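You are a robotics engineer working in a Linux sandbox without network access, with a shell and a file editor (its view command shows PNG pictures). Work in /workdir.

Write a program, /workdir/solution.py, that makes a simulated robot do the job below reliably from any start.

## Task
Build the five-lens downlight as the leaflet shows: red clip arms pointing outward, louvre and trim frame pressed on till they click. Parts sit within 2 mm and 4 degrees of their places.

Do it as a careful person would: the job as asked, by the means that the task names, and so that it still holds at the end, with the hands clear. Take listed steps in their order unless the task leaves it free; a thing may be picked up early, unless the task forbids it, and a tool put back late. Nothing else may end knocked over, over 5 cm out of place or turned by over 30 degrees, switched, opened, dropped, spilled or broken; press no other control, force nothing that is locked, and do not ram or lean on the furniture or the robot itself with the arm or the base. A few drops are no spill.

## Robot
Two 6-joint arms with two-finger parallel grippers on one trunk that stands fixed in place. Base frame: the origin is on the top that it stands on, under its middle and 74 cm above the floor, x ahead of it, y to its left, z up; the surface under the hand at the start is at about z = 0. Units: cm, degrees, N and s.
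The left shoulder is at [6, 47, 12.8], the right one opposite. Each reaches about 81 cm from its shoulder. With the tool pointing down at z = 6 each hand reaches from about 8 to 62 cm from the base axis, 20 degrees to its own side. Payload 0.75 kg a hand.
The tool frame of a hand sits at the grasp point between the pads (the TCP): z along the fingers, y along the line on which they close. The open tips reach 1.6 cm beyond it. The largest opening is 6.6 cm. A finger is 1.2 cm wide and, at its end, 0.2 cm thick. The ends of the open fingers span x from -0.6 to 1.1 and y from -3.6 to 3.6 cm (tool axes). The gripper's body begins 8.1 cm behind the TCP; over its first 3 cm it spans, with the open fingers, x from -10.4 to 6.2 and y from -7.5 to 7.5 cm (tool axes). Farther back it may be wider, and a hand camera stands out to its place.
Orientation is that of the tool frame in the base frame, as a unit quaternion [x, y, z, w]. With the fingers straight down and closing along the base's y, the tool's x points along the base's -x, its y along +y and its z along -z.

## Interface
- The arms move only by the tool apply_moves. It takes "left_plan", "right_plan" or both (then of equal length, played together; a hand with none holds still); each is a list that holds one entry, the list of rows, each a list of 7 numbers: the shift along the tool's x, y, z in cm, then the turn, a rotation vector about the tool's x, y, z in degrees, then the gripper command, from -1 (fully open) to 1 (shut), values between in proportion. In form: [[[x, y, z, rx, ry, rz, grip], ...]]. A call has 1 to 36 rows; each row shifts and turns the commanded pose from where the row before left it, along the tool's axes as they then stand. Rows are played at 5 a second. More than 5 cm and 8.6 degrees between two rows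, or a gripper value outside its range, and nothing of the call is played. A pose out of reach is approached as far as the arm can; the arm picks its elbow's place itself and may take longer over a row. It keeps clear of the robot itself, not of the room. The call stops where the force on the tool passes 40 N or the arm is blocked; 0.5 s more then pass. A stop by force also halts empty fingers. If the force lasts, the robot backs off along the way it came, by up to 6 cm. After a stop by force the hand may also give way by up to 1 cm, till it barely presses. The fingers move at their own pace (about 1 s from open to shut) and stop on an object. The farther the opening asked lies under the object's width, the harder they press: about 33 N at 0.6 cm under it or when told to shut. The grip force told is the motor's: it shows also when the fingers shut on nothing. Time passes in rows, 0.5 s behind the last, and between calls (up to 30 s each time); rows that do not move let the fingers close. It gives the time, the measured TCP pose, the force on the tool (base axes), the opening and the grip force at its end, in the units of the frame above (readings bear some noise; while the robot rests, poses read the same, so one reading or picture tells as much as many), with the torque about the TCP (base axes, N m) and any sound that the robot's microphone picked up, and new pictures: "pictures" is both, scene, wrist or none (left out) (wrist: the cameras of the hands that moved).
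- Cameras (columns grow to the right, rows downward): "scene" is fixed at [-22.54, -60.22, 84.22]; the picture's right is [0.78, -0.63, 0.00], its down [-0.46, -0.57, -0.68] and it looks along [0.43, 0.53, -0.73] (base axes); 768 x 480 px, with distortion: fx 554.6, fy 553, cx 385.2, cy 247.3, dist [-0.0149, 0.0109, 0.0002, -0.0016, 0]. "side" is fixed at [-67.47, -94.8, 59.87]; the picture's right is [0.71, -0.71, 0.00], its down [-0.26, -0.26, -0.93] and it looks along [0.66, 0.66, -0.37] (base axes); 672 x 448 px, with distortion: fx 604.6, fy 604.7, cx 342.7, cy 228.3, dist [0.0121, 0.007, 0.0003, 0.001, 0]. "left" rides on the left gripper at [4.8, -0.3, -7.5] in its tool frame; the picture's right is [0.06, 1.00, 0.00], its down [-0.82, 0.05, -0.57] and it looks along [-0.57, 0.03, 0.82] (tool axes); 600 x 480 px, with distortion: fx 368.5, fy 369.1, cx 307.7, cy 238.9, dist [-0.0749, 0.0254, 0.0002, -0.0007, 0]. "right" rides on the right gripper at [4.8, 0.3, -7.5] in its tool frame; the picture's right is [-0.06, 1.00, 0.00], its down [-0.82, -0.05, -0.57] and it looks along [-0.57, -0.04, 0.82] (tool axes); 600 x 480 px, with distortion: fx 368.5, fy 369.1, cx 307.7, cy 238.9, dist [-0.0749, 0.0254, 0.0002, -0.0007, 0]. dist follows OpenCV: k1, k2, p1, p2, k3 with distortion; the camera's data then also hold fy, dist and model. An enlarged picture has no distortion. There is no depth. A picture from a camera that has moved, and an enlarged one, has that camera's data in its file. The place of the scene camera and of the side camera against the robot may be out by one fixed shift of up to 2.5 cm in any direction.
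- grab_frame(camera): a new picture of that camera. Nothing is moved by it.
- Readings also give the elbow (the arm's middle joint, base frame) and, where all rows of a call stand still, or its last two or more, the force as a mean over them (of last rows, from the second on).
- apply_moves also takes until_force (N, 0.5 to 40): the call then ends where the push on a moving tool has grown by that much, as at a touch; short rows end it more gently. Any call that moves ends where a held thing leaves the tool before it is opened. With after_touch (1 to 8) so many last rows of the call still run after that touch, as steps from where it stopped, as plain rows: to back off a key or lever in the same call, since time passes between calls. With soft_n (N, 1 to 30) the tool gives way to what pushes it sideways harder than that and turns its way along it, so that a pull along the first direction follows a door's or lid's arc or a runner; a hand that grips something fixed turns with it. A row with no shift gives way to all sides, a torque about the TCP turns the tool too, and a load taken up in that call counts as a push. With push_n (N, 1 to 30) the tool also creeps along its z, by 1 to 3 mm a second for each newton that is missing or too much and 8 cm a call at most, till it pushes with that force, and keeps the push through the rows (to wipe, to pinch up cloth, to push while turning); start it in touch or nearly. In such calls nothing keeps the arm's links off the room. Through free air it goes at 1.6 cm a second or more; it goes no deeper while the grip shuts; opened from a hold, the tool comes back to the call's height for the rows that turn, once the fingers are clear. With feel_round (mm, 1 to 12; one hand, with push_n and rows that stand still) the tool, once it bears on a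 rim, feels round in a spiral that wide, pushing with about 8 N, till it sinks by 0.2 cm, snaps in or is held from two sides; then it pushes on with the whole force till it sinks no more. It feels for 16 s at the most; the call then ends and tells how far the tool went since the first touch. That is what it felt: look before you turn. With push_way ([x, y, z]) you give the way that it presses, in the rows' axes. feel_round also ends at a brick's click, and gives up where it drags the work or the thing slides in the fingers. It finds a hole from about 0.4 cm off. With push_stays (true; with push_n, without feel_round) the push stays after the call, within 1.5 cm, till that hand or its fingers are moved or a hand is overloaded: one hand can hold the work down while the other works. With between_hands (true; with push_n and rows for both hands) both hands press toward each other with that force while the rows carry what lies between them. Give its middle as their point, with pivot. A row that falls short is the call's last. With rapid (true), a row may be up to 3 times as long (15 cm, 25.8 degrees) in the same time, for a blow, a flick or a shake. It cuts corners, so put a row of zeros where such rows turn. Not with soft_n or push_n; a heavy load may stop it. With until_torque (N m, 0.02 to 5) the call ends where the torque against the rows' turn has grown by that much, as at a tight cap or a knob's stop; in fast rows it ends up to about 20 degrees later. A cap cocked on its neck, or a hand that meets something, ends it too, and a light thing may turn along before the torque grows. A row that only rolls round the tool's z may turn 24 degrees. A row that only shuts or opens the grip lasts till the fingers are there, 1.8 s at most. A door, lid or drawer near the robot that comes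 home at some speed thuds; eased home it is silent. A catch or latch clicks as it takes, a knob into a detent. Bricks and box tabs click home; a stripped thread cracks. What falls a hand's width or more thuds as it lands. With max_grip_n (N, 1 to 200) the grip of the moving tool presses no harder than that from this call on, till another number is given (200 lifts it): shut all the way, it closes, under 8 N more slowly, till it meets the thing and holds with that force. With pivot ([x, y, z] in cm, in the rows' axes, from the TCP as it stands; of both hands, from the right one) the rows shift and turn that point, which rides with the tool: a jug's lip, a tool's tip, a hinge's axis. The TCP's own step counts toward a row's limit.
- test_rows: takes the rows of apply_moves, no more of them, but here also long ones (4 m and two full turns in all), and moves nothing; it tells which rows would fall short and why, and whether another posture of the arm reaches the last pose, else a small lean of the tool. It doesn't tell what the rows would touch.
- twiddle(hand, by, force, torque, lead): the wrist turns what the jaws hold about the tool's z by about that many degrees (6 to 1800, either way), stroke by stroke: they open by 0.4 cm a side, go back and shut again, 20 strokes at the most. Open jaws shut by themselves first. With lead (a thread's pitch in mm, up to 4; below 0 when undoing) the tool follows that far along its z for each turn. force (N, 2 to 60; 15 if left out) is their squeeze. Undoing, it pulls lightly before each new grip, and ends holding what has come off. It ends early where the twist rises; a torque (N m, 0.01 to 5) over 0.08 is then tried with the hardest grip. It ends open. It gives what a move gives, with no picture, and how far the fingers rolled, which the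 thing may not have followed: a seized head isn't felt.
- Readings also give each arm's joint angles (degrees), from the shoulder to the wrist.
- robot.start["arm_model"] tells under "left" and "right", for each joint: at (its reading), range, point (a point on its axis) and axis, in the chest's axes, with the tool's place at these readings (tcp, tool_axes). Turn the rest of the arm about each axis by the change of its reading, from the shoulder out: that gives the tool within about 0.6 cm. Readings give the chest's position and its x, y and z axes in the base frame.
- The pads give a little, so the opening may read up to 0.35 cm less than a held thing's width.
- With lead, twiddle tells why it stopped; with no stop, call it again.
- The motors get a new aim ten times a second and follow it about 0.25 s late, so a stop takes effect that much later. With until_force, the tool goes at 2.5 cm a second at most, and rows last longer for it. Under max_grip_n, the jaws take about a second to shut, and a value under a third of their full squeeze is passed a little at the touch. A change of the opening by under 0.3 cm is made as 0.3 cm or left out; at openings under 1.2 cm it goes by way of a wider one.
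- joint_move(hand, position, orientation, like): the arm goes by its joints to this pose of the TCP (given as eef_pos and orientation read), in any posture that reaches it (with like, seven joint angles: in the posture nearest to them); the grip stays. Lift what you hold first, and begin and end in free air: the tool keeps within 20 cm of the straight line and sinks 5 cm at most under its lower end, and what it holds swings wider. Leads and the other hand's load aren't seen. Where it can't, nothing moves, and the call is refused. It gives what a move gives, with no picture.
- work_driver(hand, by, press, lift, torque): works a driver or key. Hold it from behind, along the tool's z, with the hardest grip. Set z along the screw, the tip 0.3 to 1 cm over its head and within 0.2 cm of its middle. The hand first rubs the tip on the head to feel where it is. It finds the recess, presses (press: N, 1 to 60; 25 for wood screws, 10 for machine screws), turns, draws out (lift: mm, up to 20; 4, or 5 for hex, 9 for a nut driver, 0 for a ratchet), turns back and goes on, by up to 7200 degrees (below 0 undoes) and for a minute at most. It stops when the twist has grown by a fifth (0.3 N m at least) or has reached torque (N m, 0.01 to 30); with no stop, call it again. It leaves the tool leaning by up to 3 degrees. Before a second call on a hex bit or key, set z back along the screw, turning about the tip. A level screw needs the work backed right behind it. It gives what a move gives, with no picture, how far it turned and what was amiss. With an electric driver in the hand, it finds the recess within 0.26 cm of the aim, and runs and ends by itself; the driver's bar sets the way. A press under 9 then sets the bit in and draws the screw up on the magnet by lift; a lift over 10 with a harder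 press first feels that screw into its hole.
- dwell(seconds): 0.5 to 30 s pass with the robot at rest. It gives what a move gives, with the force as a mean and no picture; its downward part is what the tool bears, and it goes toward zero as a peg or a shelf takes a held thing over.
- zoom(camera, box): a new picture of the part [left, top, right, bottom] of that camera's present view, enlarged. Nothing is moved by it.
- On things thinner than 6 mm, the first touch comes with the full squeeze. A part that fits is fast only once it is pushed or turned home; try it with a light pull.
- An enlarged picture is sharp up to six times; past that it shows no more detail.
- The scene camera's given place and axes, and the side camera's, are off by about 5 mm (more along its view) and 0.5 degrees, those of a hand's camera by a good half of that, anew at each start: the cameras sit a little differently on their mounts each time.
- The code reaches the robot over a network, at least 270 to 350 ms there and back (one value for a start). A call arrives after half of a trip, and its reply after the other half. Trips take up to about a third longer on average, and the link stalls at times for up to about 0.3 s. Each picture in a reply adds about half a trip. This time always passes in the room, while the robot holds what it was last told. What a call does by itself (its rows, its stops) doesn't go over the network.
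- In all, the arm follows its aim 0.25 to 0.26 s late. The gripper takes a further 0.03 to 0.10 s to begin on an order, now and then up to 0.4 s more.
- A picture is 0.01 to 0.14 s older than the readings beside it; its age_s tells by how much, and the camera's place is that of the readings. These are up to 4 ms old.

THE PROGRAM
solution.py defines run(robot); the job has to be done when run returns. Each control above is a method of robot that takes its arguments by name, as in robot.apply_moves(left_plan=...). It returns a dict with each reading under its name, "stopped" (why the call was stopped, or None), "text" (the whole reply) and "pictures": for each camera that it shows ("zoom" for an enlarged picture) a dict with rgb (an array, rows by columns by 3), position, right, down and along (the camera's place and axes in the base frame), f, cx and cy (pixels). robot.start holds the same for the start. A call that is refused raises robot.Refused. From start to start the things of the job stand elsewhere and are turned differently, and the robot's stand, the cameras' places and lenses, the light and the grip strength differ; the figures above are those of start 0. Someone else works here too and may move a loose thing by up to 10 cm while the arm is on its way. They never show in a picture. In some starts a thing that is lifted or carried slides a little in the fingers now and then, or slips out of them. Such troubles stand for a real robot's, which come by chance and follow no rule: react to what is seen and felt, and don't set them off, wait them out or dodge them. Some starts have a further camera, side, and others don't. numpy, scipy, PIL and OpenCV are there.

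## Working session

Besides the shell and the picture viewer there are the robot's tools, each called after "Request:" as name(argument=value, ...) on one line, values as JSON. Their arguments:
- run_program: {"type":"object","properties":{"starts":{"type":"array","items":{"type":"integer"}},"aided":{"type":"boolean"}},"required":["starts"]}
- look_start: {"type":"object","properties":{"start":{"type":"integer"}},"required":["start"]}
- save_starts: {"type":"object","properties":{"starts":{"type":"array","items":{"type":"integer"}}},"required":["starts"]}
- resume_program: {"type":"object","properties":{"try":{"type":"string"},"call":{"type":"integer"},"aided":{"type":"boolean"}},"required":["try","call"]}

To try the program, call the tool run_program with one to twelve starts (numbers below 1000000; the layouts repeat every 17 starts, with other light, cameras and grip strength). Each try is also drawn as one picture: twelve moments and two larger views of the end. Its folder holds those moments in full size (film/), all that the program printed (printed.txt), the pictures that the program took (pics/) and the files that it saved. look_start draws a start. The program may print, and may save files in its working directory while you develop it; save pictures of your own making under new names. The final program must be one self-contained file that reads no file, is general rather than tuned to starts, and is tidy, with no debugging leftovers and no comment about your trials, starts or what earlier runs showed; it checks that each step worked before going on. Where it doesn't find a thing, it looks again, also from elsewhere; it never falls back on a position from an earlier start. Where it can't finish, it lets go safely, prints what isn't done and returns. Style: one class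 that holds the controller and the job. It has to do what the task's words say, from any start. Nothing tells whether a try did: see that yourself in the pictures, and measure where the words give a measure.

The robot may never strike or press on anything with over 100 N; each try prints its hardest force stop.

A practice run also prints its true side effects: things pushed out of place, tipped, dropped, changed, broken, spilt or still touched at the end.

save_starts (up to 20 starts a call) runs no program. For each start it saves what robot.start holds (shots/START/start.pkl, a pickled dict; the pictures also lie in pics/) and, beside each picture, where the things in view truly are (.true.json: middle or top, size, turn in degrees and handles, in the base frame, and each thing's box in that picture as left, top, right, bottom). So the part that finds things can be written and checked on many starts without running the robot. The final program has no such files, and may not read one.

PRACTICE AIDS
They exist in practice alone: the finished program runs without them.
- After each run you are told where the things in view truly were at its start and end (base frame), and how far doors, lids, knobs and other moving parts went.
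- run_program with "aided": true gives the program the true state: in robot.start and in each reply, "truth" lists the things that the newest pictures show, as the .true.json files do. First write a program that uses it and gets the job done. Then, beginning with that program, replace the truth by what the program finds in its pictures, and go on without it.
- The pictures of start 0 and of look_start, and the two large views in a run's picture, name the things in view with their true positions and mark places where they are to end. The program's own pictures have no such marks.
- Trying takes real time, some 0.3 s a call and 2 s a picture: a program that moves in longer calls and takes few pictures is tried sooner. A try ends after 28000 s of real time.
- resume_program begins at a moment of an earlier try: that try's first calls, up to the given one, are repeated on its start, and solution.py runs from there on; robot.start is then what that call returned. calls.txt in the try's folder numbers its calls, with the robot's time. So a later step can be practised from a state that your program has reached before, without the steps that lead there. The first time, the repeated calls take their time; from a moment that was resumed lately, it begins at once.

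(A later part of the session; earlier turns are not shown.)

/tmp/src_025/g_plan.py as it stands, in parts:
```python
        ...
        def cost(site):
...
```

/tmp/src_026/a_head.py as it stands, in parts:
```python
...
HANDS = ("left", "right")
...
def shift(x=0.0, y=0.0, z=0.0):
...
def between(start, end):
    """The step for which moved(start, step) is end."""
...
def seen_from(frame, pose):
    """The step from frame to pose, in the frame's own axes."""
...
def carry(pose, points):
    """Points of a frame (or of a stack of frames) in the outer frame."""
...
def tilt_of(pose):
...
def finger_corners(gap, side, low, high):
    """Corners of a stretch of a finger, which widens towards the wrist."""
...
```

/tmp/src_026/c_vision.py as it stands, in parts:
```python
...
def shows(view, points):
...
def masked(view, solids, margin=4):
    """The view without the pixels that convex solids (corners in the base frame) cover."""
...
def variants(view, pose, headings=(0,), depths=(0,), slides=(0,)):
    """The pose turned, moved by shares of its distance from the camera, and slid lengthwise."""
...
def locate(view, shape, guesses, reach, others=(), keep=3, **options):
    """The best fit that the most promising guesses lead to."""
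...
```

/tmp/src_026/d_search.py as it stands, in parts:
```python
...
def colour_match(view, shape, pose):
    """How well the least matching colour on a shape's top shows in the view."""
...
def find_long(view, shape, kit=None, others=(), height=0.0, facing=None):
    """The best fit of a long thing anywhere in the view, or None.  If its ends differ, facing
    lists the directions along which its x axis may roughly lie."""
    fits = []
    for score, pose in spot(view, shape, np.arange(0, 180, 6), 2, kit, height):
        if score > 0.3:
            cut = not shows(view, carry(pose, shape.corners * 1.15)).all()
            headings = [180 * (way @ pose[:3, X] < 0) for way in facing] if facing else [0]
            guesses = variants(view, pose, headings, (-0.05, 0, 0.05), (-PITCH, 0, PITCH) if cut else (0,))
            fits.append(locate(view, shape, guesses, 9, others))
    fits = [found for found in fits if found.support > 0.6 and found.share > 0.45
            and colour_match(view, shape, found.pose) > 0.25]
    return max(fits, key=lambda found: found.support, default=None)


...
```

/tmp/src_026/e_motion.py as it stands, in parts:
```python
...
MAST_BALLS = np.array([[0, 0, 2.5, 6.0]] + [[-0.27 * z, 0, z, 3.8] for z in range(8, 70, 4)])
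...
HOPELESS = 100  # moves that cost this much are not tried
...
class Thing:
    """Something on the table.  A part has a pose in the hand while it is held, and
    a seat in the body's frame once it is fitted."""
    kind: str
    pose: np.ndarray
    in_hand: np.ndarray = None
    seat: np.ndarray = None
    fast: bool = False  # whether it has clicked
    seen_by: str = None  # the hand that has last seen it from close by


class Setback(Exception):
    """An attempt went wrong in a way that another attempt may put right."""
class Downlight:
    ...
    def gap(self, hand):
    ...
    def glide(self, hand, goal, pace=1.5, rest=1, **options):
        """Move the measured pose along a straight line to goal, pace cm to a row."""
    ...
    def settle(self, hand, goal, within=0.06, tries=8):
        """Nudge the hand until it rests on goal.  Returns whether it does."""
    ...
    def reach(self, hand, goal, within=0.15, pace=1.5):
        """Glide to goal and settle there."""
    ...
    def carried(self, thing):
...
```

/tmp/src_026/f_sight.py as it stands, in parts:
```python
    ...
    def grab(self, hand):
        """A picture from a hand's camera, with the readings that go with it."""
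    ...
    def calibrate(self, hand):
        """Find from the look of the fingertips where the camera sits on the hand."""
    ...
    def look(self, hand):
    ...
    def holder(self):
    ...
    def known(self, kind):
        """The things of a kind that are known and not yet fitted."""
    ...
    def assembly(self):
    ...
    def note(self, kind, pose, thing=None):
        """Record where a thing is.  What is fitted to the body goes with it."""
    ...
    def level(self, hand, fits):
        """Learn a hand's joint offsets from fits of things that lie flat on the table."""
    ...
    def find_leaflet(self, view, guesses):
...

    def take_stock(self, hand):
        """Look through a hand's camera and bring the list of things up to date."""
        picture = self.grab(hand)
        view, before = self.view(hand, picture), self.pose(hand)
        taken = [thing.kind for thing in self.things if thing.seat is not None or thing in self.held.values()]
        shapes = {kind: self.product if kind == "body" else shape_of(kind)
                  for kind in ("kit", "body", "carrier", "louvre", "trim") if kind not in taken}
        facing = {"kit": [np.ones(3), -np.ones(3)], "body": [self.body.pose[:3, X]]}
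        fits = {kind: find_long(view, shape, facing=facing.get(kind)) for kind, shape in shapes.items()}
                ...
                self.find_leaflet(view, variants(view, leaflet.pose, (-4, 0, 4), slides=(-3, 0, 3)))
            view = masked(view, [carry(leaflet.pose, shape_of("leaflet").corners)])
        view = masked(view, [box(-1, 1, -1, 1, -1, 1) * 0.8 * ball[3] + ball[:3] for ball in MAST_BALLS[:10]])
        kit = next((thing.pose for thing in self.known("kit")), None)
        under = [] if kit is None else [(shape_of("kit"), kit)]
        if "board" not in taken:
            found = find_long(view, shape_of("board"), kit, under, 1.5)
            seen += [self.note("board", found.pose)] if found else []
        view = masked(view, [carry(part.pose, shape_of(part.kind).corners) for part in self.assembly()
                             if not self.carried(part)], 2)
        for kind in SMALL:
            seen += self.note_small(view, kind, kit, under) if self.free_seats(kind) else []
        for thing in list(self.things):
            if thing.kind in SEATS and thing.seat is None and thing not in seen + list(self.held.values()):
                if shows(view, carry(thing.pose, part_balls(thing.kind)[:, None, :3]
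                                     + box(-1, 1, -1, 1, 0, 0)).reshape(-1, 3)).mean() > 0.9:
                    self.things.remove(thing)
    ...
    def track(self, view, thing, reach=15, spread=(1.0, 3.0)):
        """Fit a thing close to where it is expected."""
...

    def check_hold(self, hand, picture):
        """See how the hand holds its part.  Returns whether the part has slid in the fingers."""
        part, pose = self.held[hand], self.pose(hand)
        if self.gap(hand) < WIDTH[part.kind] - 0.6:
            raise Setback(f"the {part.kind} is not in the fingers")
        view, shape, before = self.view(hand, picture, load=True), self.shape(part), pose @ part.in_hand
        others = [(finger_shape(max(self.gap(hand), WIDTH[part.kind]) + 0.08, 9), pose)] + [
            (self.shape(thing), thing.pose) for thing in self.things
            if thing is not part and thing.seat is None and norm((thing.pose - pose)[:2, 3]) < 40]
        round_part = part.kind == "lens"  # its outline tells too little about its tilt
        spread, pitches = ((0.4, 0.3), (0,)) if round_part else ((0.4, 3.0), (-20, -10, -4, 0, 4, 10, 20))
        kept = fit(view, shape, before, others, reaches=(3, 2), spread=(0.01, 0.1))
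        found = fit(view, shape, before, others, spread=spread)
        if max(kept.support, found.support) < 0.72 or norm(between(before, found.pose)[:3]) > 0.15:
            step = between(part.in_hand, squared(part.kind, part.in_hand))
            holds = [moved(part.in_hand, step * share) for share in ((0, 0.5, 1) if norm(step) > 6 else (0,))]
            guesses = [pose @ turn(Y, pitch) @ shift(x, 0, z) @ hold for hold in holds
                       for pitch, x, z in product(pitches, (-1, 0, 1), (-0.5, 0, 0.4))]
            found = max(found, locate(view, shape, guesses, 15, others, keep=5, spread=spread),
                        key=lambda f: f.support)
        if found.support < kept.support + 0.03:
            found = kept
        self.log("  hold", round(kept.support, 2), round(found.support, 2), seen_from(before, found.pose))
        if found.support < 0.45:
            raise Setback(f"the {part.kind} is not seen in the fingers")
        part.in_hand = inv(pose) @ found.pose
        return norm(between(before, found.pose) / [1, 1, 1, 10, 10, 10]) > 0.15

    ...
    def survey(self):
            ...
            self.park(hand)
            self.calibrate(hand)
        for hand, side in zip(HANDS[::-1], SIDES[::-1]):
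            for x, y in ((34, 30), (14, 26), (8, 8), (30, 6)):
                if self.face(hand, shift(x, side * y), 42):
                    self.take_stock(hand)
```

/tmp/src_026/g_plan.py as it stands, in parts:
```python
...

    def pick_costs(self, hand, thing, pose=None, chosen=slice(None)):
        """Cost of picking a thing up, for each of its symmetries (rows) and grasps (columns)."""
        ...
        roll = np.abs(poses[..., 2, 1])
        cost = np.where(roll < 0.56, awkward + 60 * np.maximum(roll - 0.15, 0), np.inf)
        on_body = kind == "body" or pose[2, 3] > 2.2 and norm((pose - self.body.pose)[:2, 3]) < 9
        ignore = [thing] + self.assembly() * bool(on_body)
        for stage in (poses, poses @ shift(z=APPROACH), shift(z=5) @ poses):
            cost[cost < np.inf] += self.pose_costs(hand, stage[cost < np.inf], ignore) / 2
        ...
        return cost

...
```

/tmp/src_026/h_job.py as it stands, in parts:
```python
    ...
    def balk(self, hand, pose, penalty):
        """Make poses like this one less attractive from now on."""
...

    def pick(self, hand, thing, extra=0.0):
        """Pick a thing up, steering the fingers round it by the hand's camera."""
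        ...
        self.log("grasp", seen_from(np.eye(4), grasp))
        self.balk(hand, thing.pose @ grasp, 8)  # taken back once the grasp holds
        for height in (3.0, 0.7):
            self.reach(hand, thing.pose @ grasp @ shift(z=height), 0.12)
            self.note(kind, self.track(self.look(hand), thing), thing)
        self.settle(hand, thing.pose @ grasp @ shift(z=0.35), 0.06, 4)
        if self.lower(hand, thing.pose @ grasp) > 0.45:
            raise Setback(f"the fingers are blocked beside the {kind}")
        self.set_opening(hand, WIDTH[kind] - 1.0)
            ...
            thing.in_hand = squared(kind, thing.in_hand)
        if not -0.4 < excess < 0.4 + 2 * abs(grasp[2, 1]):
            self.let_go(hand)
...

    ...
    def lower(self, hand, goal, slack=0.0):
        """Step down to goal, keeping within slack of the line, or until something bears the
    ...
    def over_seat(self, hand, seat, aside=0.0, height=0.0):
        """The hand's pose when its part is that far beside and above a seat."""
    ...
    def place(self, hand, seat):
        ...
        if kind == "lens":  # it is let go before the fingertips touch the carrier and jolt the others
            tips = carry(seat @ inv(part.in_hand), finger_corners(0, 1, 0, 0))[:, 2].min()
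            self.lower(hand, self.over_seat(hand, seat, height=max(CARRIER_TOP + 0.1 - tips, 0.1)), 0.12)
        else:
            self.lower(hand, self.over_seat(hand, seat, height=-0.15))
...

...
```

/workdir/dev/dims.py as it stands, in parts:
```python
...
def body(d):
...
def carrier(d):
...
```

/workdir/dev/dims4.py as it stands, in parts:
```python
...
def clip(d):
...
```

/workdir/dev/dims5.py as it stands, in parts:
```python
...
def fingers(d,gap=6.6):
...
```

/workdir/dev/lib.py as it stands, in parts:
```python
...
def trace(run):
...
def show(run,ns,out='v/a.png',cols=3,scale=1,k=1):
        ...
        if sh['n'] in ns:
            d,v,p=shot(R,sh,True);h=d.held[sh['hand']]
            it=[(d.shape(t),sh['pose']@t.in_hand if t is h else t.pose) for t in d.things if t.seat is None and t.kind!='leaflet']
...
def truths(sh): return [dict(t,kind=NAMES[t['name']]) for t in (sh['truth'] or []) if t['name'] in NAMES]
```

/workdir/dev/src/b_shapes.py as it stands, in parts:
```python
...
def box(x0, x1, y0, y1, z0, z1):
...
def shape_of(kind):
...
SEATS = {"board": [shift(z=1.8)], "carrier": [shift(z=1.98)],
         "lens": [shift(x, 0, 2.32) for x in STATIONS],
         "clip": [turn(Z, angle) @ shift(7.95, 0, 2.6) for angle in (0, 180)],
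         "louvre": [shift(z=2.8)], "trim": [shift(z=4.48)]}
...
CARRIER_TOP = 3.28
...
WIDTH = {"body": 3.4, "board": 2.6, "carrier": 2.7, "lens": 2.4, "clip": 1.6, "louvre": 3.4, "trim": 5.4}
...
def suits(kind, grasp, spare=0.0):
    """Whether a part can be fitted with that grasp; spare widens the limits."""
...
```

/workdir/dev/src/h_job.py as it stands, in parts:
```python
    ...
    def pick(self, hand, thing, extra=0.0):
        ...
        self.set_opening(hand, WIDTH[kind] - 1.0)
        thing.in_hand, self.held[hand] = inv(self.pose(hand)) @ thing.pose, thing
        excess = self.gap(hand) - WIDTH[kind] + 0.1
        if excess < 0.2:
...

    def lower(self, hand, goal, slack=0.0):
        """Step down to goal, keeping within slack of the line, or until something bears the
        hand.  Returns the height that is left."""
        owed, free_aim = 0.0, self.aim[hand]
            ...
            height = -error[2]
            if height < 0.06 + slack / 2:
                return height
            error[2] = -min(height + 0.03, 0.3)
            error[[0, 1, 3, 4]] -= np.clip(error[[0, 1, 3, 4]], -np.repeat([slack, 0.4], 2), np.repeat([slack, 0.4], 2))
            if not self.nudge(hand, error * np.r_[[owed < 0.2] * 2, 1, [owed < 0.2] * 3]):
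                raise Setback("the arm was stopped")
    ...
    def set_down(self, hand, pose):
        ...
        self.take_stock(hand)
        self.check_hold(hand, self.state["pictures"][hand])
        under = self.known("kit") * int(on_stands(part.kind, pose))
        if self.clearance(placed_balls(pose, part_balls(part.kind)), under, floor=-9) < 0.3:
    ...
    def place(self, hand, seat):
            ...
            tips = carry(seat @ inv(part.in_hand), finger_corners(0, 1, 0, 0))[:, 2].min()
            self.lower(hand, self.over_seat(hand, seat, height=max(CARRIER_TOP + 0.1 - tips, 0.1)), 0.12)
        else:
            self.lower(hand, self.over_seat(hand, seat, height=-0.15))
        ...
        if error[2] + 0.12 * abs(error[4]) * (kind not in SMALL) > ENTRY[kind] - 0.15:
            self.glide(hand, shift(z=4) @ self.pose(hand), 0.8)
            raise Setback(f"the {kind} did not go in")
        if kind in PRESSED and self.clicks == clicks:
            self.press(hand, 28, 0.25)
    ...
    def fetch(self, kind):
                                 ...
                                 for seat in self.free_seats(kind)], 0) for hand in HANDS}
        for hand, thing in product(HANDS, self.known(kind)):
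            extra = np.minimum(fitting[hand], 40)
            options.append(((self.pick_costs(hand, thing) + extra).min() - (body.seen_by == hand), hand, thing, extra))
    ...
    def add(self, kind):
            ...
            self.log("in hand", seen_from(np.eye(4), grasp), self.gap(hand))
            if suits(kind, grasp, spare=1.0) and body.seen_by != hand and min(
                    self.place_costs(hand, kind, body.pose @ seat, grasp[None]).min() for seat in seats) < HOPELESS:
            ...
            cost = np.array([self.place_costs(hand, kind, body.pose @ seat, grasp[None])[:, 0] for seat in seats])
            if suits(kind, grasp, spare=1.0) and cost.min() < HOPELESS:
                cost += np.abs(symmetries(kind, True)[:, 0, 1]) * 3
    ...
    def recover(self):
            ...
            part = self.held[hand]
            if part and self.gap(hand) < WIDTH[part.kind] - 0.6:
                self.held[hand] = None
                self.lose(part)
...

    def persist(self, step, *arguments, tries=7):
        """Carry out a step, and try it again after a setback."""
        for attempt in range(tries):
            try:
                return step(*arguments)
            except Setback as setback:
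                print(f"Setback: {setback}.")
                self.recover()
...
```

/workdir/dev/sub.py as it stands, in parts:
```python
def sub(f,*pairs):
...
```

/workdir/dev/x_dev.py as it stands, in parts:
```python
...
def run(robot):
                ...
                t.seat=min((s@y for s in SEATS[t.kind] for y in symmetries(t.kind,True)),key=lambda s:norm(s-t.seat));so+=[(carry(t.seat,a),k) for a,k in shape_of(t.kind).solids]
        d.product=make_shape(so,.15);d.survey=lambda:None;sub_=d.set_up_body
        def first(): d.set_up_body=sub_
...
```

```bash
cd /workdir && python3 - <<'E'
exec(open('dev/sub.py').read())
sub('d_search.py',
'''    """The best fit of a long thing anywhere in the view, or None.  If its ends differ, facing
    lists the directions along which its x axis may roughly lie."""''',
'''    """Good fits of a long thing anywhere in the view.  If its ends differ, facing lists the
    directions along which its x axis may roughly lie."""''',
'''    fits = [found for found in fits if found.support > 0.6 and found.share > 0.45
            and colour_match(view, shape, found.pose) > 0.25]
    return max(fits, key=lambda found: found.support, default=None)
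''','''    return [found for found in fits if found.support > 0.6 and found.share > 0.45
            and abs(found.pose[2, 3] - height) < 4 and tilt_of(found.pose) < 12
            and colour_match(view, shape, found.pose) > 0.25]
''')
sub('e_motion.py',
'''    seen_by: str = None  # the hand that has last seen it from close by
''','''    seen_by: str = None  # the hand that has last seen it from close by
    evidence: float = 0.0  # how well a picture has matched it where it is
    misses: int = 0  # failed attempts to fit it with its present grasp
''')
s=open('dev/src/f_sight.py').read()
a=s.index('    def take_stock(');b=s.index("        view = masked(view, [carry(part.pose, shape_of(part.kind).corners) for part in self.assembly()")
s=s[:a]+'''    def table_view(self, hand, picture):
        """A hand's picture without the robot and the leaflet."""
        solids = [box(-1, 1, -1, 1, -1, 1) * 0.8 * ball[3] + ball[:3] for ball in MAST_BALLS[:10]]
        solids += [carry(leaflet.pose, shape_of("leaflet").corners) for leaflet in self.known("leaflet")]
        return masked(self.view(hand, picture), solids)

    def sight(self, view, kind, kit=None, height=0.0):
        """The best fit of a long thing, where it is known to be or anywhere else, or None."""
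        shape = self.product if kind == "body" else shape_of(kind)
        under = [] if kit is None else [(shape_of("kit"), kit)]
        facing = {"kit": [np.ones(3), -np.ones(3)], "body": [self.body.pose[:3, X]]}.get(kind)
        fits = find_long(view, shape, kit, under, height, facing)
        for thing in self.known(kind):
            fits = [found for found in fits if found.support * found.share > thing.evidence - 0.15
                    or norm((found.pose - thing.pose)[:2, 3]) < 14]
            found = locate(view, shape, variants(view, thing.pose, (-2, 0, 2)), 21, under, keep=2, spread=(1.0, 2.0))
            if found.support > 0.65 and found.share > (0.15 if kind == "kit" else 0.45):
                fits.append(found)
        return max(fits, key=lambda found: found.support + 0.2 * found.share, default=None)

    def take_stock(self, hand):
        """Look through a hand's camera and bring the list of things up to date.  Returns
        those that were seen."""
        picture = self.grab(hand)
        view, before = self.table_view(hand, picture), self.pose(hand)
        taken = [thing.kind for thing in self.things if thing.seat is not None or thing in self.held.values()]
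        fits = {kind: self.sight(view, kind) for kind in ("kit", "body", "carrier", "louvre", "trim") if kind not in taken}
        fits = {kind: found for kind, found in fits.items() if found}
        self.level(hand, fits.values())
        seen = []
        for kind, found in fits.items():
            pose = self.pose(hand) @ inv(before) @ found.pose
            if kind == "body" and self.body.seen_by:
                if norm(between(self.body.pose, pose) / [1, 1, 2, 9, 9, 4]) < 2.5:
                    pose = self.body.pose
                else:
                    self.body.seen_by = None
            seen.append(self.note(kind, pose))
            seen[-1].evidence = found.support * found.share

        view = self.view(hand, picture)
        for leaflet in self.known("leaflet"):
            if shows(view, carry(leaflet.pose, np.linspace([0, -21, 0], [0, 21, 0], 20))).mean() > 0.4:
                self.find_leaflet(view, variants(view, leaflet.pose, (-4, 0, 4), slides=(-3, 0, 3)))
        view = self.table_view(hand, picture)
        kit = next((thing.pose for thing in self.known("kit")), None)
        under = [] if kit is None else [(shape_of("kit"), kit)]
        if "board" not in taken:
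            found = self.sight(view, "board", kit, 1.5)
            seen += [self.note("board", found.pose)] if found else []
'''+s[b:]
open('dev/src/f_sight.py','w').write(s)
sub('f_sight.py',
'''    def check_hold(self, hand, picture):
        """See how the hand holds its part.  Returns whether the part has slid in the fingers."""
        part, pose = self.held[hand], self.pose(hand)
        if self.gap(hand) < WIDTH[part.kind] - 0.6:
            raise Setback(f"the {part.kind} is not in the fingers")
''','''    def dropped(self, hand):
        return self.held[hand] and self.gap(hand) < WIDTH[self.held[hand].kind] - 0.6

    def check_hold(self, hand, picture, strict=True):
        """See how the hand holds its part.  Returns whether the part has slid in the fingers."""
        part, pose = self.held[hand], self.pose(hand)
        if self.dropped(hand):
            raise Setback(f"the {part.kind} is not in the fingers")
''',
"its outline tells too little about its tilt","its outline tells too little about its tilt and distance",
'''        if found.support < 0.45:
            raise Setback(f"the {part.kind} is not seen in the fingers")
''','''        if found.support < (0.35 if round_part else 0.45):
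            part.misses += 1
            if strict:
                raise Setback(f"the {part.kind} is not seen in the fingers")
            return False
        old, new = (carry(p, np.array([[0, 0, 1.4]]))[0] - view.camera[:3, 3] for p in (before, found.pose))
        if round_part and abs(norm(new) - norm(old)) < 0.5:
            found.pose = shift(*new * (norm(old) / norm(new) - 1)) @ found.pose
''',
'''            self.calibrate(hand)
        for hand, side''','''            self.calibrate(hand)
        self.look_round()

    def look_round(self):
        for hand, side''',
'''            for x, y in ((34, 30), (14, 26), (8, 8), (30, 6)):
                if self.face''','''            for x, y in ((34, 30), (14, 26), (8, 8), (30, 6)):
                if self.holder() in (None, hand) and self.face''')
sub('g_plan.py',
'''        on_body = kind == "body" or pose[2, 3] > 2.2 and norm((pose - self.body.pose)[:2, 3]) < 9
        ignore = [thing] + self.assembly() * bool(on_body)
''','''        ignore = [thing] + self.assembly() * (kind == "body" or self.on_body(pose))
''',
'''    def pick_costs(''','''    def on_body(self, pose):
        return bool(np.all(np.abs(inv(self.body.pose) @ pose[:, 3] - [0, 0, 5, 1]) < [9, 2, 3.4, 1]))

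    def pick_costs(''')
sub('h_job.py',
"        thing.in_hand, self.held[hand] = inv(self.pose(hand)) @ thing.pose, thing\n",
"        thing.in_hand, thing.misses, self.held[hand] = inv(self.pose(hand)) @ thing.pose, 0, thing\n",
'''    def lower(self, hand, goal, slack=0.0):
        """Step down to goal, keeping within slack of the line, or until something bears the
        hand.  Returns the height that is left."""''','''    def lower(self, hand, goal, stride=0.3):
        """Step down to goal, or until something bears the hand.  Returns the height that is left."""''',
"            if height < 0.06 + slack / 2:","            if height < 0.06:",
'''            error[2] = -min(height + 0.03, 0.3)
            error[[0, 1, 3, 4]] -= np.clip(error[[0, 1, 3, 4]], -np.repeat([slack, 0.4], 2), np.repeat([slack, 0.4], 2))
''','''            error[2] = -min(height + 0.03, stride)
            error[3:5] -= np.clip(error[3:5], -0.4, 0.4)
''',
'''        self.check_hold(hand, self.state["pictures"][hand])
        under''','''        self.check_hold(hand, self.state["pictures"][hand], strict=False)
        under''',
'''            self.lower(hand, self.over_seat(hand, seat, height=max(CARRIER_TOP + 0.1 - tips, 0.1)), 0.12)
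''','''            goal = self.over_seat(hand, seat, height=max(CARRIER_TOP + 0.15 - tips, 0.55))
            if self.lower(hand, shift(z=0.1) @ goal, 0.2) < 0.1:
                self.settle(hand, goal, 0.1, 4)
''',
'''            self.glide(hand, shift(z=4) @ self.pose(hand), 0.8)
''','''            self.glide(hand, shift(z=4) @ self.pose(hand), 0.8)
            part.misses += 1
''',
'''        for hand, thing in product(HANDS, self.known(kind)):
''','''        astray = [thing for thing in self.known(kind) if self.on_body(thing.pose)]
        for hand, thing in product(HANDS, astray or self.known(kind)):
''',
'''            if suits(kind, grasp, spare=1.0) and body.seen_by != hand and min(''','''            usable = suits(kind, grasp, spare=1.0) and part.misses < 2
            if usable and body.seen_by != hand and min(''',
'''            if suits(kind, grasp, spare=1.0) and cost.min() < HOPELESS:''','''            if usable and cost.min() < HOPELESS:''',
'''            if part and self.gap(hand) < WIDTH[part.kind] - 0.6:
''','''            if self.dropped(hand):
''',
'''        for attempt in range(tries):
            try:
                return''','''        for attempt in range(tries):
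            try:
                if attempt == 4:
                    self.look_anew()
                return''',
'''    def persist(self''','''    def look_anew(self):
        """Forget the loose things, in case one of them was mistaken, and look for them again."""
        for thing in self.things:
            thing.evidence = 0.0
        self.things = [thing for thing in self.things if thing.kind not in SEATS or thing.seat is not None
                       or self.carried(thing) or self.on_body(thing.pose)]
        self.balked = []
        self.look_round()

    def persist(self''')
E
sed -i 's/PROF=1/PROF=1/' dev/x_dev.py; sed -i 's/h=d.held\[sh/h=d.held[sh/' dev/lib.py; cat dev/t_map.py; sh dev/mk.sh x_dev runs/026_start18/ck_352.pkl
```

```text
__name__='x'
exec(open('/workdir/dev/t_plan.py').read())
ims=[]
for s in eval(sys.argv[1]):
    d=world(s);k=5;im=np.full((int(86*k),int(124*k),3),(60,110,70),np.uint8)
    P=lambda p:np.c_[(62-p[:,1])*k,(66-p[:,0])*k].astype(np.int32)
    for hand,c in (('left',(255,0,0)),('right',(0,0,255))):
        g=np.array([standing(x,y,0,2) for x in range(-18,60) for y in range(-60,60)]);ok=joint_room(hand,posture(hand,g@turn(Z,180)))>0
        m=np.zeros(im.shape[:2],np.uint8)
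        for u in P(g[ok][:,:3,3]): cv2.circle(m,tuple(map(int,u)),4,1,-1)
        cv2.drawContours(im,cv2.findContours(m,cv2.RETR_LIST,cv2.CHAIN_APPROX_NONE)[0],-1,c,1)
    for t in sorted(d.things,key=lambda t:t.kind!='kit'):
        for c,col in shape_of(t.kind).solids: cv2.fillConvexPoly(im,cv2.convexHull(P(carry(t.pose,c))),PALETTE[col].tolist())
    cv2.circle(im,tuple(map(int,P(np.zeros((1,3)))[0])),6*k,(0,0,0),-1)
    sites,room=d.free_places(SITE_BALLS,d.assembly())
    for u in P(sites[:,:3,3]): cv2.circle(im,tuple(map(int,u)),2,(255,255,0),-1)
    cv2.putText(im,str(s),(5,20),0,.7,(255,255,0),2);ims.append(im)
mont(ims,'v/a.png',2,1)
```

Request:
resume_program(try="026_start18", call=352, aided=true)

```text
start 18: the program ran to its end; ended at 1279 s after 237 calls; force stops 0; side effects: none; picture: runs/027_start18/film.png
truly, at the start (base frame, cm): narrow downlight body middle [38.1, -5.3, 1.4], turned 128.0 degrees; wide led board middle [32.4, 21.2, 1.7], turned -88.0 degrees; lens carrier middle [18.8, -1.6, 0.7], turned -71.0 degrees; cone lens middle [21.3, 19.3, 0.8], turned -7.0 degrees; cone lens middle [27.2, 38.5, 0.8], turned -123.0 degrees; cone lens middle [45.6, 34.4, 0.8], turned 12.0 degrees; cone lens middle [24.8, 25.8, 1.4], turned -139.0 degrees; cone lens middle [28.2, 0.1, 0.8], turned 175.0 degrees; spring clip middle [16.8, 19.9, 0.3], turned 99.0 degrees; spring clip middle [41.8, 12.8, 1.1], turned -175.0 degrees; glare louvre middle [34.1, -24.4, 1.3], turned 179.0 degrees; trim frame middle [35.0, -43.1, 0.6], turned 70.0 degrees; kitting board middle [32.4, 21.2, 1.0], turned -88.0 degrees; leaflet middle [60.5, -5.2, 13.3], turned -90.0 degrees
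truly, at the end (base frame, cm): narrow downlight body middle [30.6, -6.8, 1.4], turned -77.0 degrees; wide led board middle [30.5, -6.8, 2.0], turned 103.0 degrees; lens carrier middle [22.0, -3.0, 0.7], turned 75.0 degrees; cone lens middle [20.6, -8.3, 1.1], turned 84.0 degrees; cone lens middle [21.8, -3.2, 1.7], turned 42.0 degrees; cone lens middle [21.3, -5.6, 1.1], turned -164.0 degrees; cone lens middle [18.3, 12.5, 0.8], turned 12.0 degrees; cone lens middle [31.8, -12.1, 2.9], turned -104.0 degrees; spring clip middle [16.8, 19.9, 0.3], turned 99.0 degrees; spring clip middle [41.8, 12.8, 1.1], turned -175.0 degrees; glare louvre middle [34.1, -24.4, 1.3], turned 179.0 degrees; trim frame middle [35.0, -43.1, 0.6], turned 70.0 degrees; kitting board middle [32.4, 21.2, 1.0], turned -88.0 degrees
Setback: the lens is not seen in the fingers.
Setback: the lens is not seen in the fingers.
Setback: the lens is not where it was.
Setback: the body is not where it was.
Setback: the body is not where it was.
Setback: the body is not where it was.
Setback: the body is not where it was.
Setback: the body is not where it was.
Setback: the body is not where it was.
Setback: the body is not where it was.
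Not done: lens, lens, clip, clip, louvre, trim
```

```bash
cd /workdir && head -70 runs/027_start18/log.txt; python3 -c "
exec(open('dev/lib.py').read())
R,S,C=trace('027_start18');print([s['n'] for s in S])
show('027_start18',[s['n'] for s in S[:9]])"
```

```text
32 905s == add lens
32 905s fetch lens right 6.4 [30.56 -6.58  3.19]
37 918s   track body 0.71 [ 0.99 -0.65 -0.02 -0.65 -0.23  3.04]
40 924s   track lens 0.9 [ 0.53 -0.41 -0.62 -0.26  0.21  1.93]
41 924s grasp [0.   0.   0.79 0.   0.   0.  ]
46 934s   track lens 0.81 [-0.08  0.01 -0.24 -0.35  0.07 -1.86]
49 937s   track lens 0.7 [ 0.    0.03  0.07 -0.64  0.23 -1.75]
55 946s   hold 0.15 0.64 [ 0.09  0.14  0.11 -0.    0.    0.  ]
55 946s in hand [ 0.18 -0.12  0.72 -0.01  0.23  0.54] 2.58
58 955s   hold 0.13 0.33 [-0.25  0.01 -0.14  0.   -0.01  0.  ]
58 955s SETBACK the lens is not seen in the fingers
59 956s == add lens
59 956s in hand [ 0.18 -0.12  0.72 -0.01  0.23  0.54] 2.58
62 960s   hold 0.11 0.36 [ 0.16 -0.01 -0.02  0.01  0.01  0.  ]
62 960s   track body 0.39 [-0.04  0.31  0.09  1.18 -0.77 -1.07]
64 963s   hold 0.29 0.29 [ 0. -0.  0.  0.  0.  0.]
64 963s SETBACK the lens is not seen in the fingers
65 966s == add lens
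65 966s in hand [ 0.05 -0.11  0.79 -0.02  0.22  0.54] 2.58
68 974s   hold 0.23 0.23 [ 0. -0. -0.  0.  0.  0.]
78 991s fetch lens right -0.9 [22.04 -3.15  0.5 ]
81 995s   track lens 0.29 [-0.52  0.06  0.16 -0.    0.01 -1.91]
81 995s SETBACK the lens is not where it was
82 1000s == add lens
82 1000s fetch lens right -0.9 [27.11 -7.37 -0.08]
86 1005s grasp [0.   0.   0.79 0.   0.   0.  ]
90 1013s   track lens 0.9 [ 0.03  0.    0.   -0.06  0.58  0.07]
95 1019s   track lens 0.85 [-0.03 -0.02 -0.02 -0.05  0.41 -0.22]
103 1030s   hold 0.63 0.74 [-0.03  0.01 -0.08  0.    0.    0.  ]
103 1030s in hand [ 0.29 -0.01  0.66 -0.   -0.58 -0.  ] 2.21
106 1035s   hold 0.56 0.65 [-0.05  0.01 -0.1  -0.    0.02 -0.  ]
106 1035s   track body 0.52 [-0.1   0.06 -0.05  0.28  0.44  0.26]
108 1038s   hold 0.63 0.69 [-0.03 -0.01 -0.05 -0.   -0.   -0.  ]
108 1038s   track body 0.43 [ 0.02  0.   -0.02 -0.35 -0.09 -0.03]
110 1042s   hold 0.59 0.63 [-0.05  0.02 -0.11  0.01  0.02 -0.  ]
110 1042s   track body 0.55 [ 0.09  0.02 -0.02 -0.18 -0.02  0.18]
110 1042s two sides [ 0.09  0.02 -0.02 -0.18 -0.02  0.18]
121 1056s   hold 0.42 0.59 [-0.07 -0.01 -0.13  0.    0.    0.  ]
121 1056s entry [ 0.06  0.1  -1.52 -0.22 -0.17  0.22]
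127 1064s   hold 0.48 0.69 [-0.06  0.   -0.13 -0.   -0.   -0.  ]
127 1064s lowered [-0.02  0.05  0.5   0.23  0.37 -0.1 ]
133 1074s inspect 0.4
133 1074s judge lens 0.52 1.0 [-0.04  0.08 -0.06 -0.12 -0.01  0.  ]
133 1074s    wedged 0.26
136 1080s inspect 0.51
136 1080s judge lens 0.65 1.0 [ 0.02  0.14 -0.09 -0.11 -0.01 -0.  ]
136 1080s    wedged 0.4
136 1080s == add lens
136 1080s fetch lens left 4.8 [24.61 26.77  0.43]
141 1094s   track body 0.5 [-0.74  0.44 -0.08  0.1  -0.35 -1.74]
148 1107s grasp [-0.09  0.    0.8   0.   10.    0.  ]
151 1113s   track lens 0.92 [ 0.1   0.05  0.01  0.23 -0.01 -0.07]
155 1118s   track lens 0.75 [-0.02  0.01 -0.06 -0.04  0.61  0.02]
164 1130s   hold 0.47 0.71 [-0.24  0.02 -0.23 -0.    0.   -0.  ]
164 1130s in hand [-0.22 -0.01  0.67  0.   10.68  0.  ] 2.21
167 1139s   hold 0.34 0.7 [-0.06  0.01 -0.14 -0.01  0.    0.  ]
167 1139s   track body 0.3 [ 0.39  0.13  0.94 -1.26 -2.3   1.33]
167 1139s SETBACK the body is not where it was
168 1141s == add lens
168 1141s in hand [-0.25 -0.02  0.69  0.01 10.67  0.  ] 2.21
171 1146s   track body 0.51 [-0.03 -0.19  0.15 -0.61  0.52  0.31]
174 1152s   hold 0.52 0.7 [-0.08 -0.   -0.12 -0.01  0.01  0.  ]
174 1152s   track body 0.29 [-0.01  0.07  0.01 -0.34  0.76 -0.46]
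174 1152s SETBACK the body is not where it was
175 1154s == add lens
175 1154s in hand [-0.26 -0.01  0.7   0.02 10.66  0.  ] 2.21
178 1159s   track body 0.52 [-0.02 -0.    0.03  0.16 -0.15  0.01]
181 1165s   hold 0.55 0.68 [-0.07 -0.01 -0.1   0.01  0.01  0.  ]
181 1165s   track body 0.29 [ 0.02  0.07 -0.02 -0.3  -0.07 -0.06]
181 1165s SETBACK the body is not where it was
[6, 9, 12, 17, 20, 23, 26, 29, 32, 37, 40, 46, 49, 55, 58, 62, 64, 68, 81, 85, 90, 95, 103, 106, 108, 110, 121, 127, 133, 136, 141, 144, 147, 151, 155, 164, 167, 171, 174, 178, 181, 185, 188, 192, 195, 198, 201, 204, 207, 211, 214, 218, 221, 225]
```

View /workdir/v/a.png

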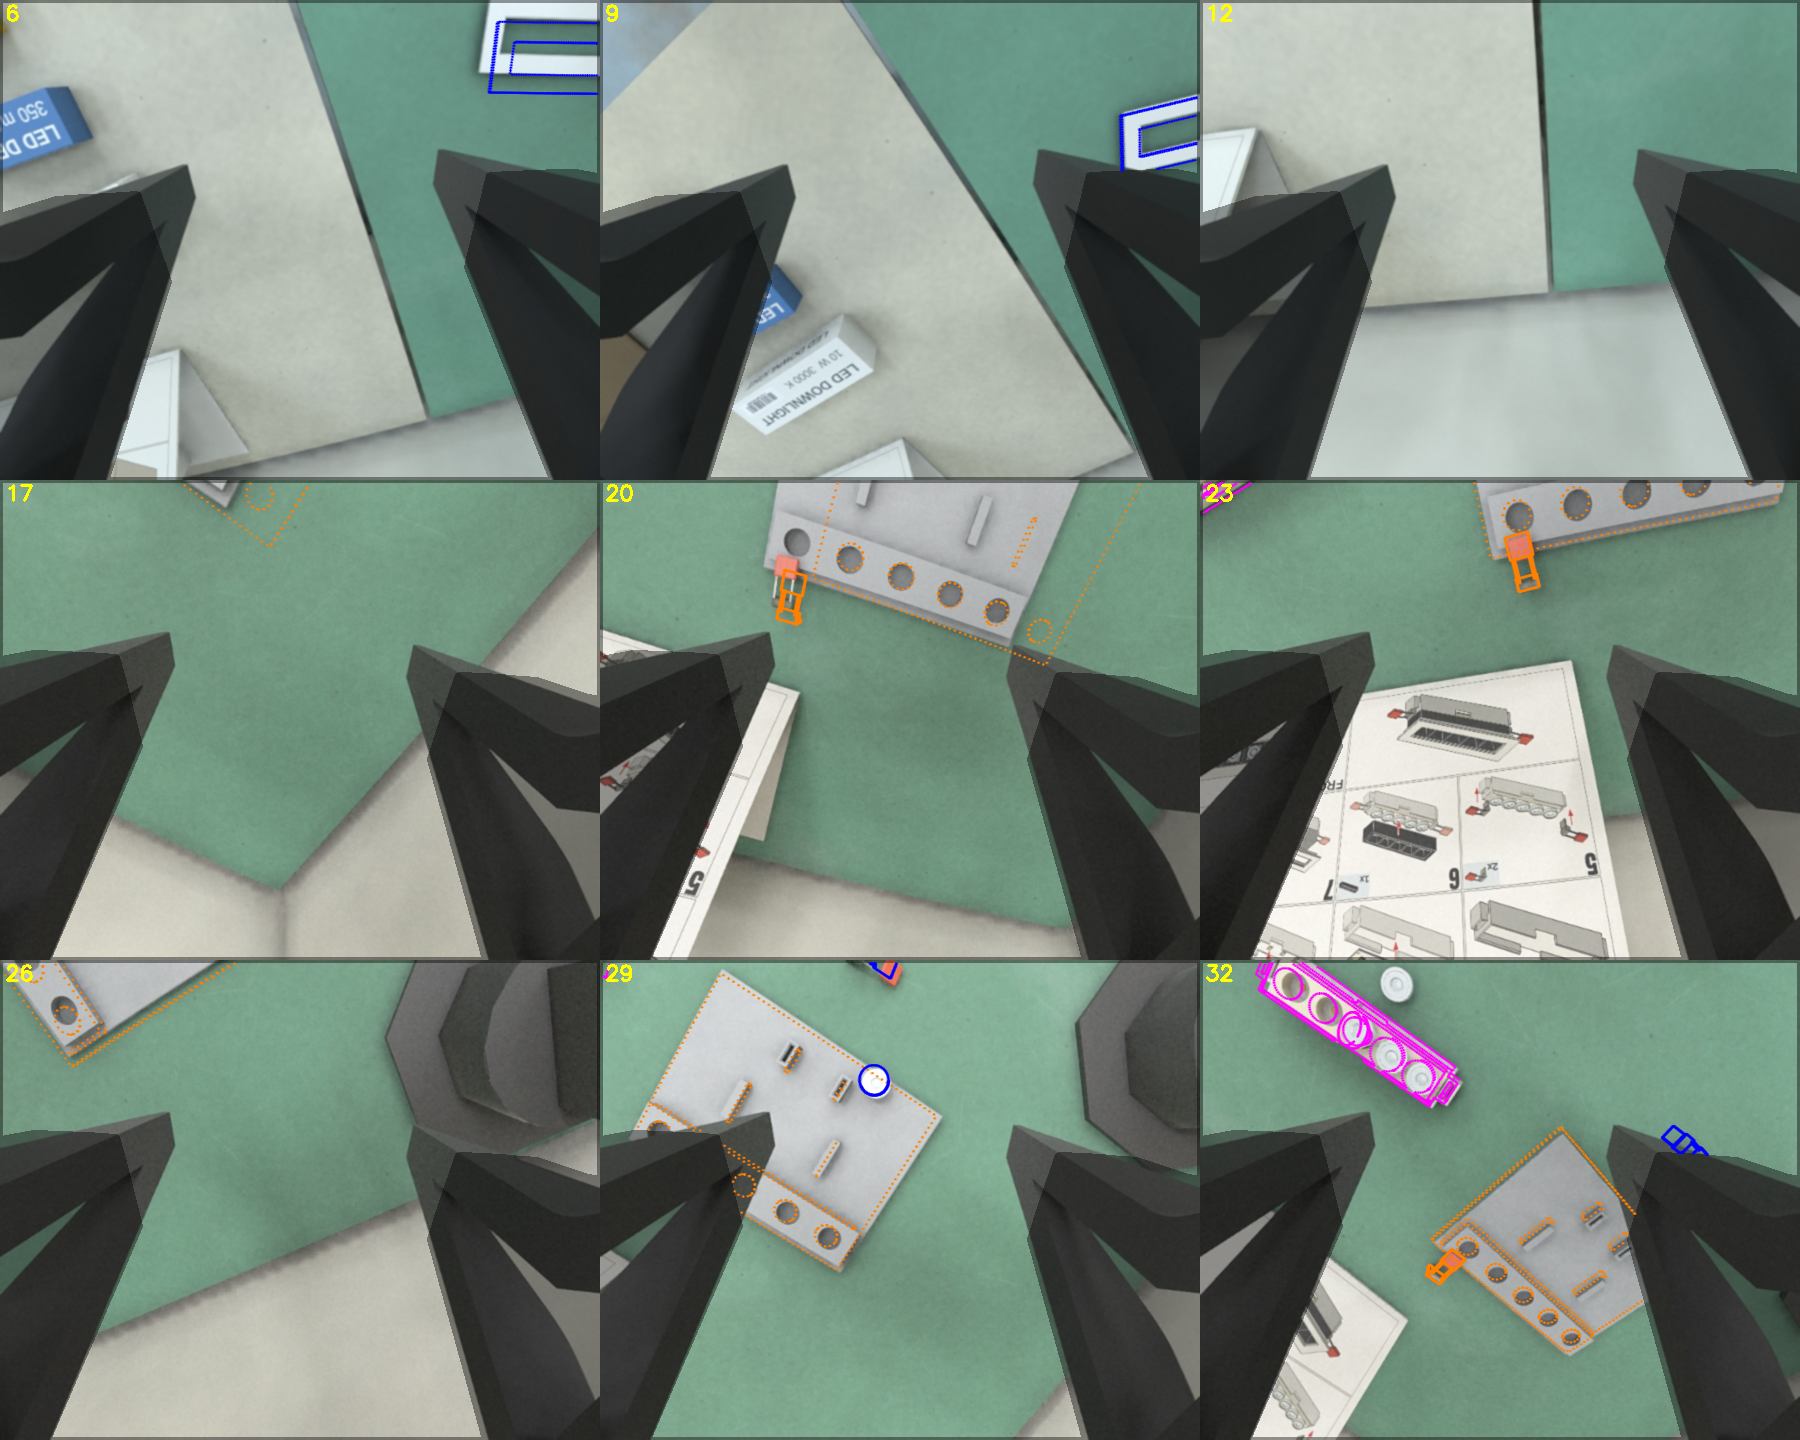

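```bash
cd /workdir && python3 -c "
exec(open('dev/lib.py').read())
R,S,C=trace('027_start18')
show('027_start18',[37,40,46,49,55,58])
for s in S:
  if s['n'] in (37,40,46,49,55):
    b=[t for t in s['things'] if t['kind']=='body'][0]['pose'];print(s['n'],'hand in body',seen_from(b,s['pose']),[seen_from(b,t['pose']) for t in s['things'] if t['kind']=='lens' and t['seat'] is None and norm((t['pose']-b)[:2,3])<3],[(t['centre'],t['tilt']) for t in truths(s) if t['kind']=='lens' and t['centre'][2]>3.3])
"
```

```text
37 hand in body [-0.37  1.49 12.61 -4.85  5.88 89.88] [array([  0.81,   0.07,   3.17, -60.69,   3.09, 169.  ])] [([30.6, -6.6, 3.7], 38)]
40 hand in body [ -6.29   1.73   9.71  -0.94 -38.4   -3.26] [array([ -0.13,   0.7 ,   3.2 ,  -2.44, -39.21,  -3.56])] [([30.6, -6.6, 3.7], 38)]
46 hand in body [ -1.65   0.51   6.02  -2.76 -39.1   -2.07] [array([  0.65,   0.22,   3.07,  -3.34, -38.94,  -1.8 ])] [([30.6, -6.6, 3.7], 38)]
49 hand in body [ -0.17   0.26   3.9   -2.98 -38.84  -3.9 ] [array([  0.73,   0.22,   2.83,  -3.04, -38.92,  -3.71])] [([30.6, -6.6, 3.7], 38)]
55 hand in body [  0.42   0.28   8.63  -3.21 -38.67  -5.15] [array([  0.7 ,   0.25,   2.89,  -3.05, -38.72,  -5.61])] [([29.3, -1.5, 8.3], 3), ([30.3, -6.6, 8.9], 40), ([29.9, -4.1, 8.3], 3)]
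```

View /workdir/v/a.png

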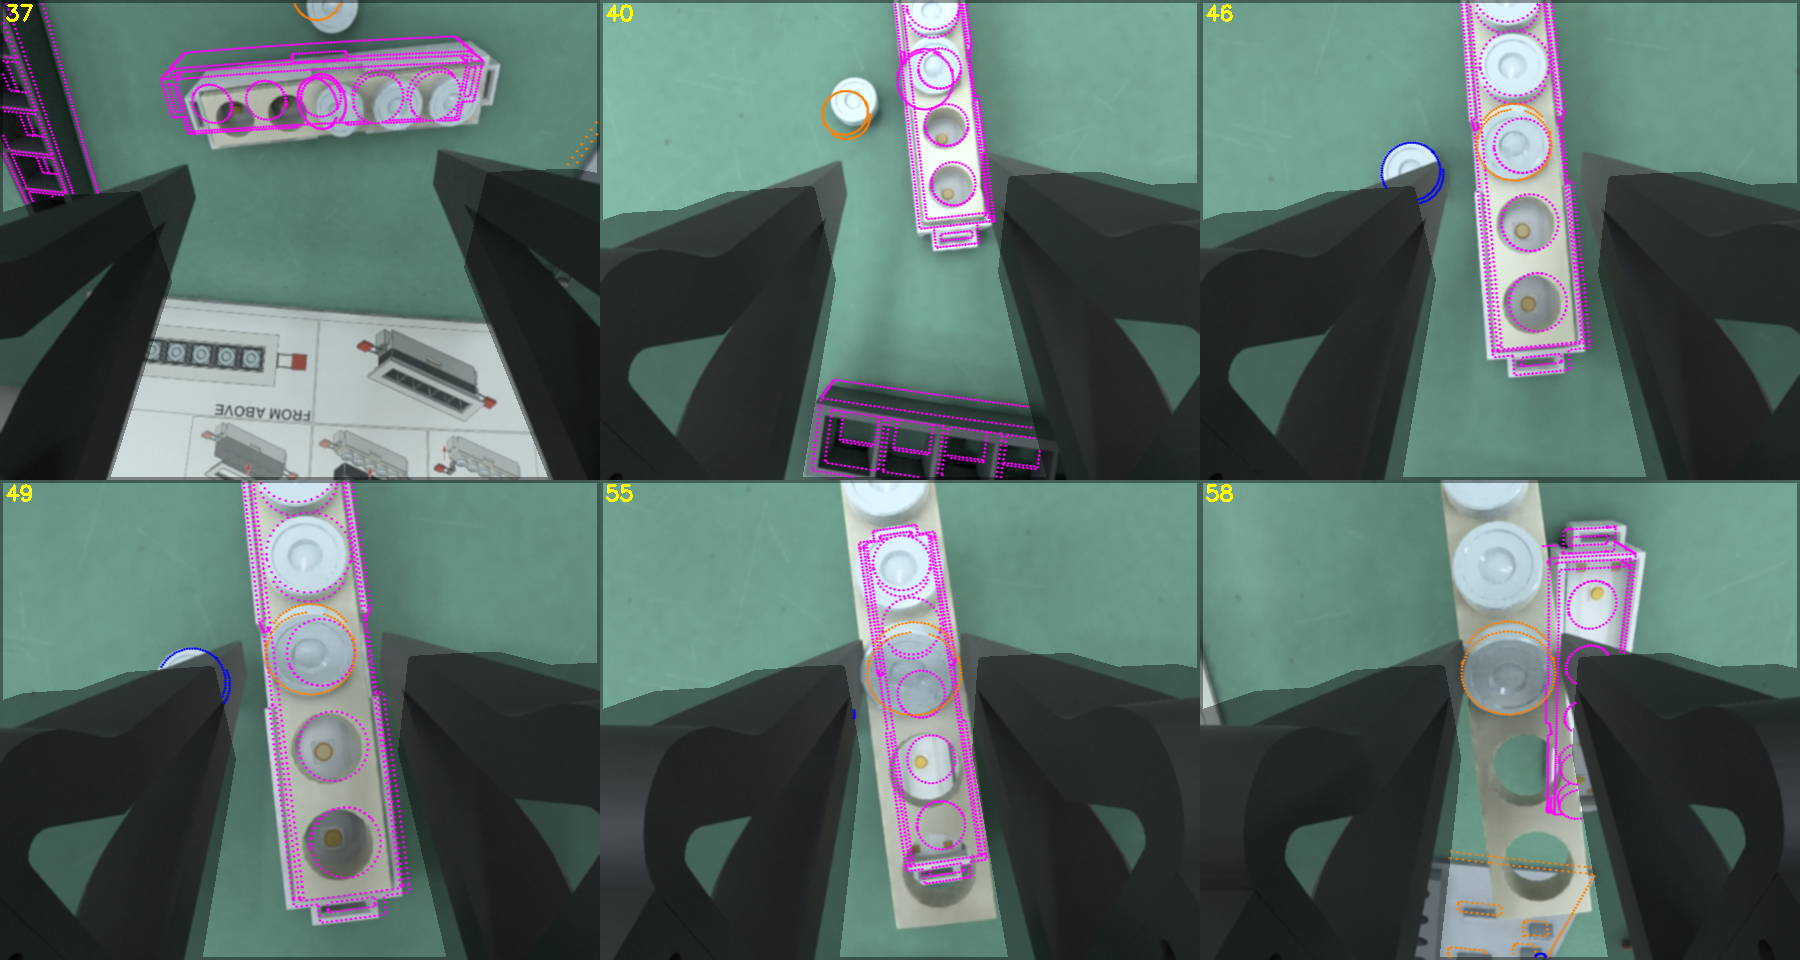

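```bash
cd /workdir && python3 - <<'E'
exec(open('dev/sub.py').read())
sub('h_job.py',
'''        self.balk(hand, thing.pose @ grasp, 8)  # taken back once the grasp holds
        for height in (3.0, 0.7):
            self.reach(hand, thing.pose @ grasp @ shift(z=height), 0.12)
            self.note(kind, self.track(self.look(hand), thing), thing)
        self.settle(hand, thing.pose @ grasp @ shift(z=0.35), 0.06, 4)
        if self.lower(hand, thing.pose @ grasp) > 0.45:
''','''        astray = kind == "lens" and self.on_body(thing.pose)

        def goal(height=0.0):
            pose = thing.pose @ grasp
            return shift(z=astray * max(0.35 - self.over_carrier(pose), 0)) @ pose @ shift(z=height)

        self.balk(hand, goal(), 8)  # taken back once the grasp holds
        for height in (3.0, 0.7):
            self.reach(hand, goal(height), 0.12)
            self.note(kind, self.track(self.look(hand), thing), thing)
        self.settle(hand, goal(0.35), 0.06, 4)
        if self.lower(hand, goal(), 0.15 if astray else 0.3) > 0.45:
''',
'''        if not -0.4 < excess < 0.4 + 2 * abs(grasp[2, 1]):''','''        if not -0.4 < excess < (0.1 if astray else 0.4 + 2 * abs(grasp[2, 1])):''',
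'''    def pick(self''','''    def over_carrier(self, pose):
        """How far the fingertips of a hand at this pose are above the top of the lens carrier."""
        tips = box(-0.505, 0.505, -1.3, 1.3, 0, 0)
        return carry(inv(self.body.pose) @ pose, tips)[:, 2].min() - CARRIER_TOP

    def pick(self''',
'''            tips = carry(seat @ inv(part.in_hand), finger_corners(0, 1, 0, 0))[:, 2].min()
            goal = self.over_seat(hand, seat, height=max(CARRIER_TOP + 0.15 - tips, 0.55))
''','''            goal = self.over_seat(hand, seat, height=max(0.15 - self.over_carrier(self.over_seat(hand, seat)), 0.55))
''')
sub('g_plan.py','''        cost = np.where(roll < 0.56, awkward + 60 * np.maximum(roll - 0.15, 0), np.inf)
''','''        cost = np.where(roll < 0.56, awkward + 60 * np.maximum(roll - 0.15, 0), np.inf)
        cost += self.on_body(pose) * tilt_of(poses) / 5
''')
E
sed -i 's/d.survey=lambda:None;/d.survey=lambda:None;se_=d.search;d.search=lambda *a:vars(d).pop("search");/' dev/x_dev.py; sh dev/mk.sh x_dev runs/026_start18/ck_352.pkl
```

```text
(no output)
```

Request:
resume_program(try="026_start18", call=352, aided=true)

```text
start 18: the program ran to its end; ended at 1630 s after 452 calls; force stops 0; side effects: none; picture: runs/028_start18/film.png
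truly, at the start (base frame, cm): narrow downlight body middle [38.1, -5.3, 1.4], turned 128.0 degrees; wide led board middle [32.4, 21.2, 1.7], turned -88.0 degrees; lens carrier middle [18.8, -1.6, 0.7], turned -71.0 degrees; cone lens middle [21.3, 19.3, 0.8], turned -7.0 degrees; cone lens middle [27.2, 38.5, 0.8], turned -123.0 degrees; cone lens middle [45.6, 34.4, 0.8], turned 12.0 degrees; cone lens middle [24.8, 25.8, 1.4], turned -139.0 degrees; cone lens middle [28.2, 0.1, 0.8], turned 175.0 degrees; spring clip middle [16.8, 19.9, 0.3], turned 99.0 degrees; spring clip middle [41.8, 12.8, 1.1], turned -175.0 degrees; glare louvre middle [34.1, -24.4, 1.3], turned 179.0 degrees; trim frame middle [35.0, -43.1, 0.6], turned 70.0 degrees; kitting board middle [32.4, 21.2, 1.0], turned -88.0 degrees; leaflet middle [60.5, -5.2, 13.3], turned -90.0 degrees
truly, at the end (base frame, cm): narrow downlight body middle [30.7, -6.7, 1.4], turned -77.0 degrees; lens carrier middle [30.7, -6.7, 2.7], turned -77.0 degrees; cone lens middle [29.5, -1.4, 3.1], turned -88.0 degrees; cone lens middle [31.9, -11.9, 3.1], turned 112.0 degrees; cone lens middle [30.1, -4.1, 3.1], turned 58.0 degrees; cone lens middle [30.7, -6.7, 3.1], turned 50.0 degrees; cone lens middle [31.3, -9.3, 3.1], turned 113.0 degrees; spring clip middle [32.8, -15.9, 2.0], turned -77.0 degrees; spring clip middle [28.6, 2.5, 2.0], turned 103.0 degrees; glare louvre middle [30.7, -6.7, 4.1], turned 103.0 degrees; trim frame middle [30.7, -6.7, 5.1], turned 103.0 degrees; kitting board middle [32.4, 21.2, 1.0], turned -88.0 degrees
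The downlight is built.
```

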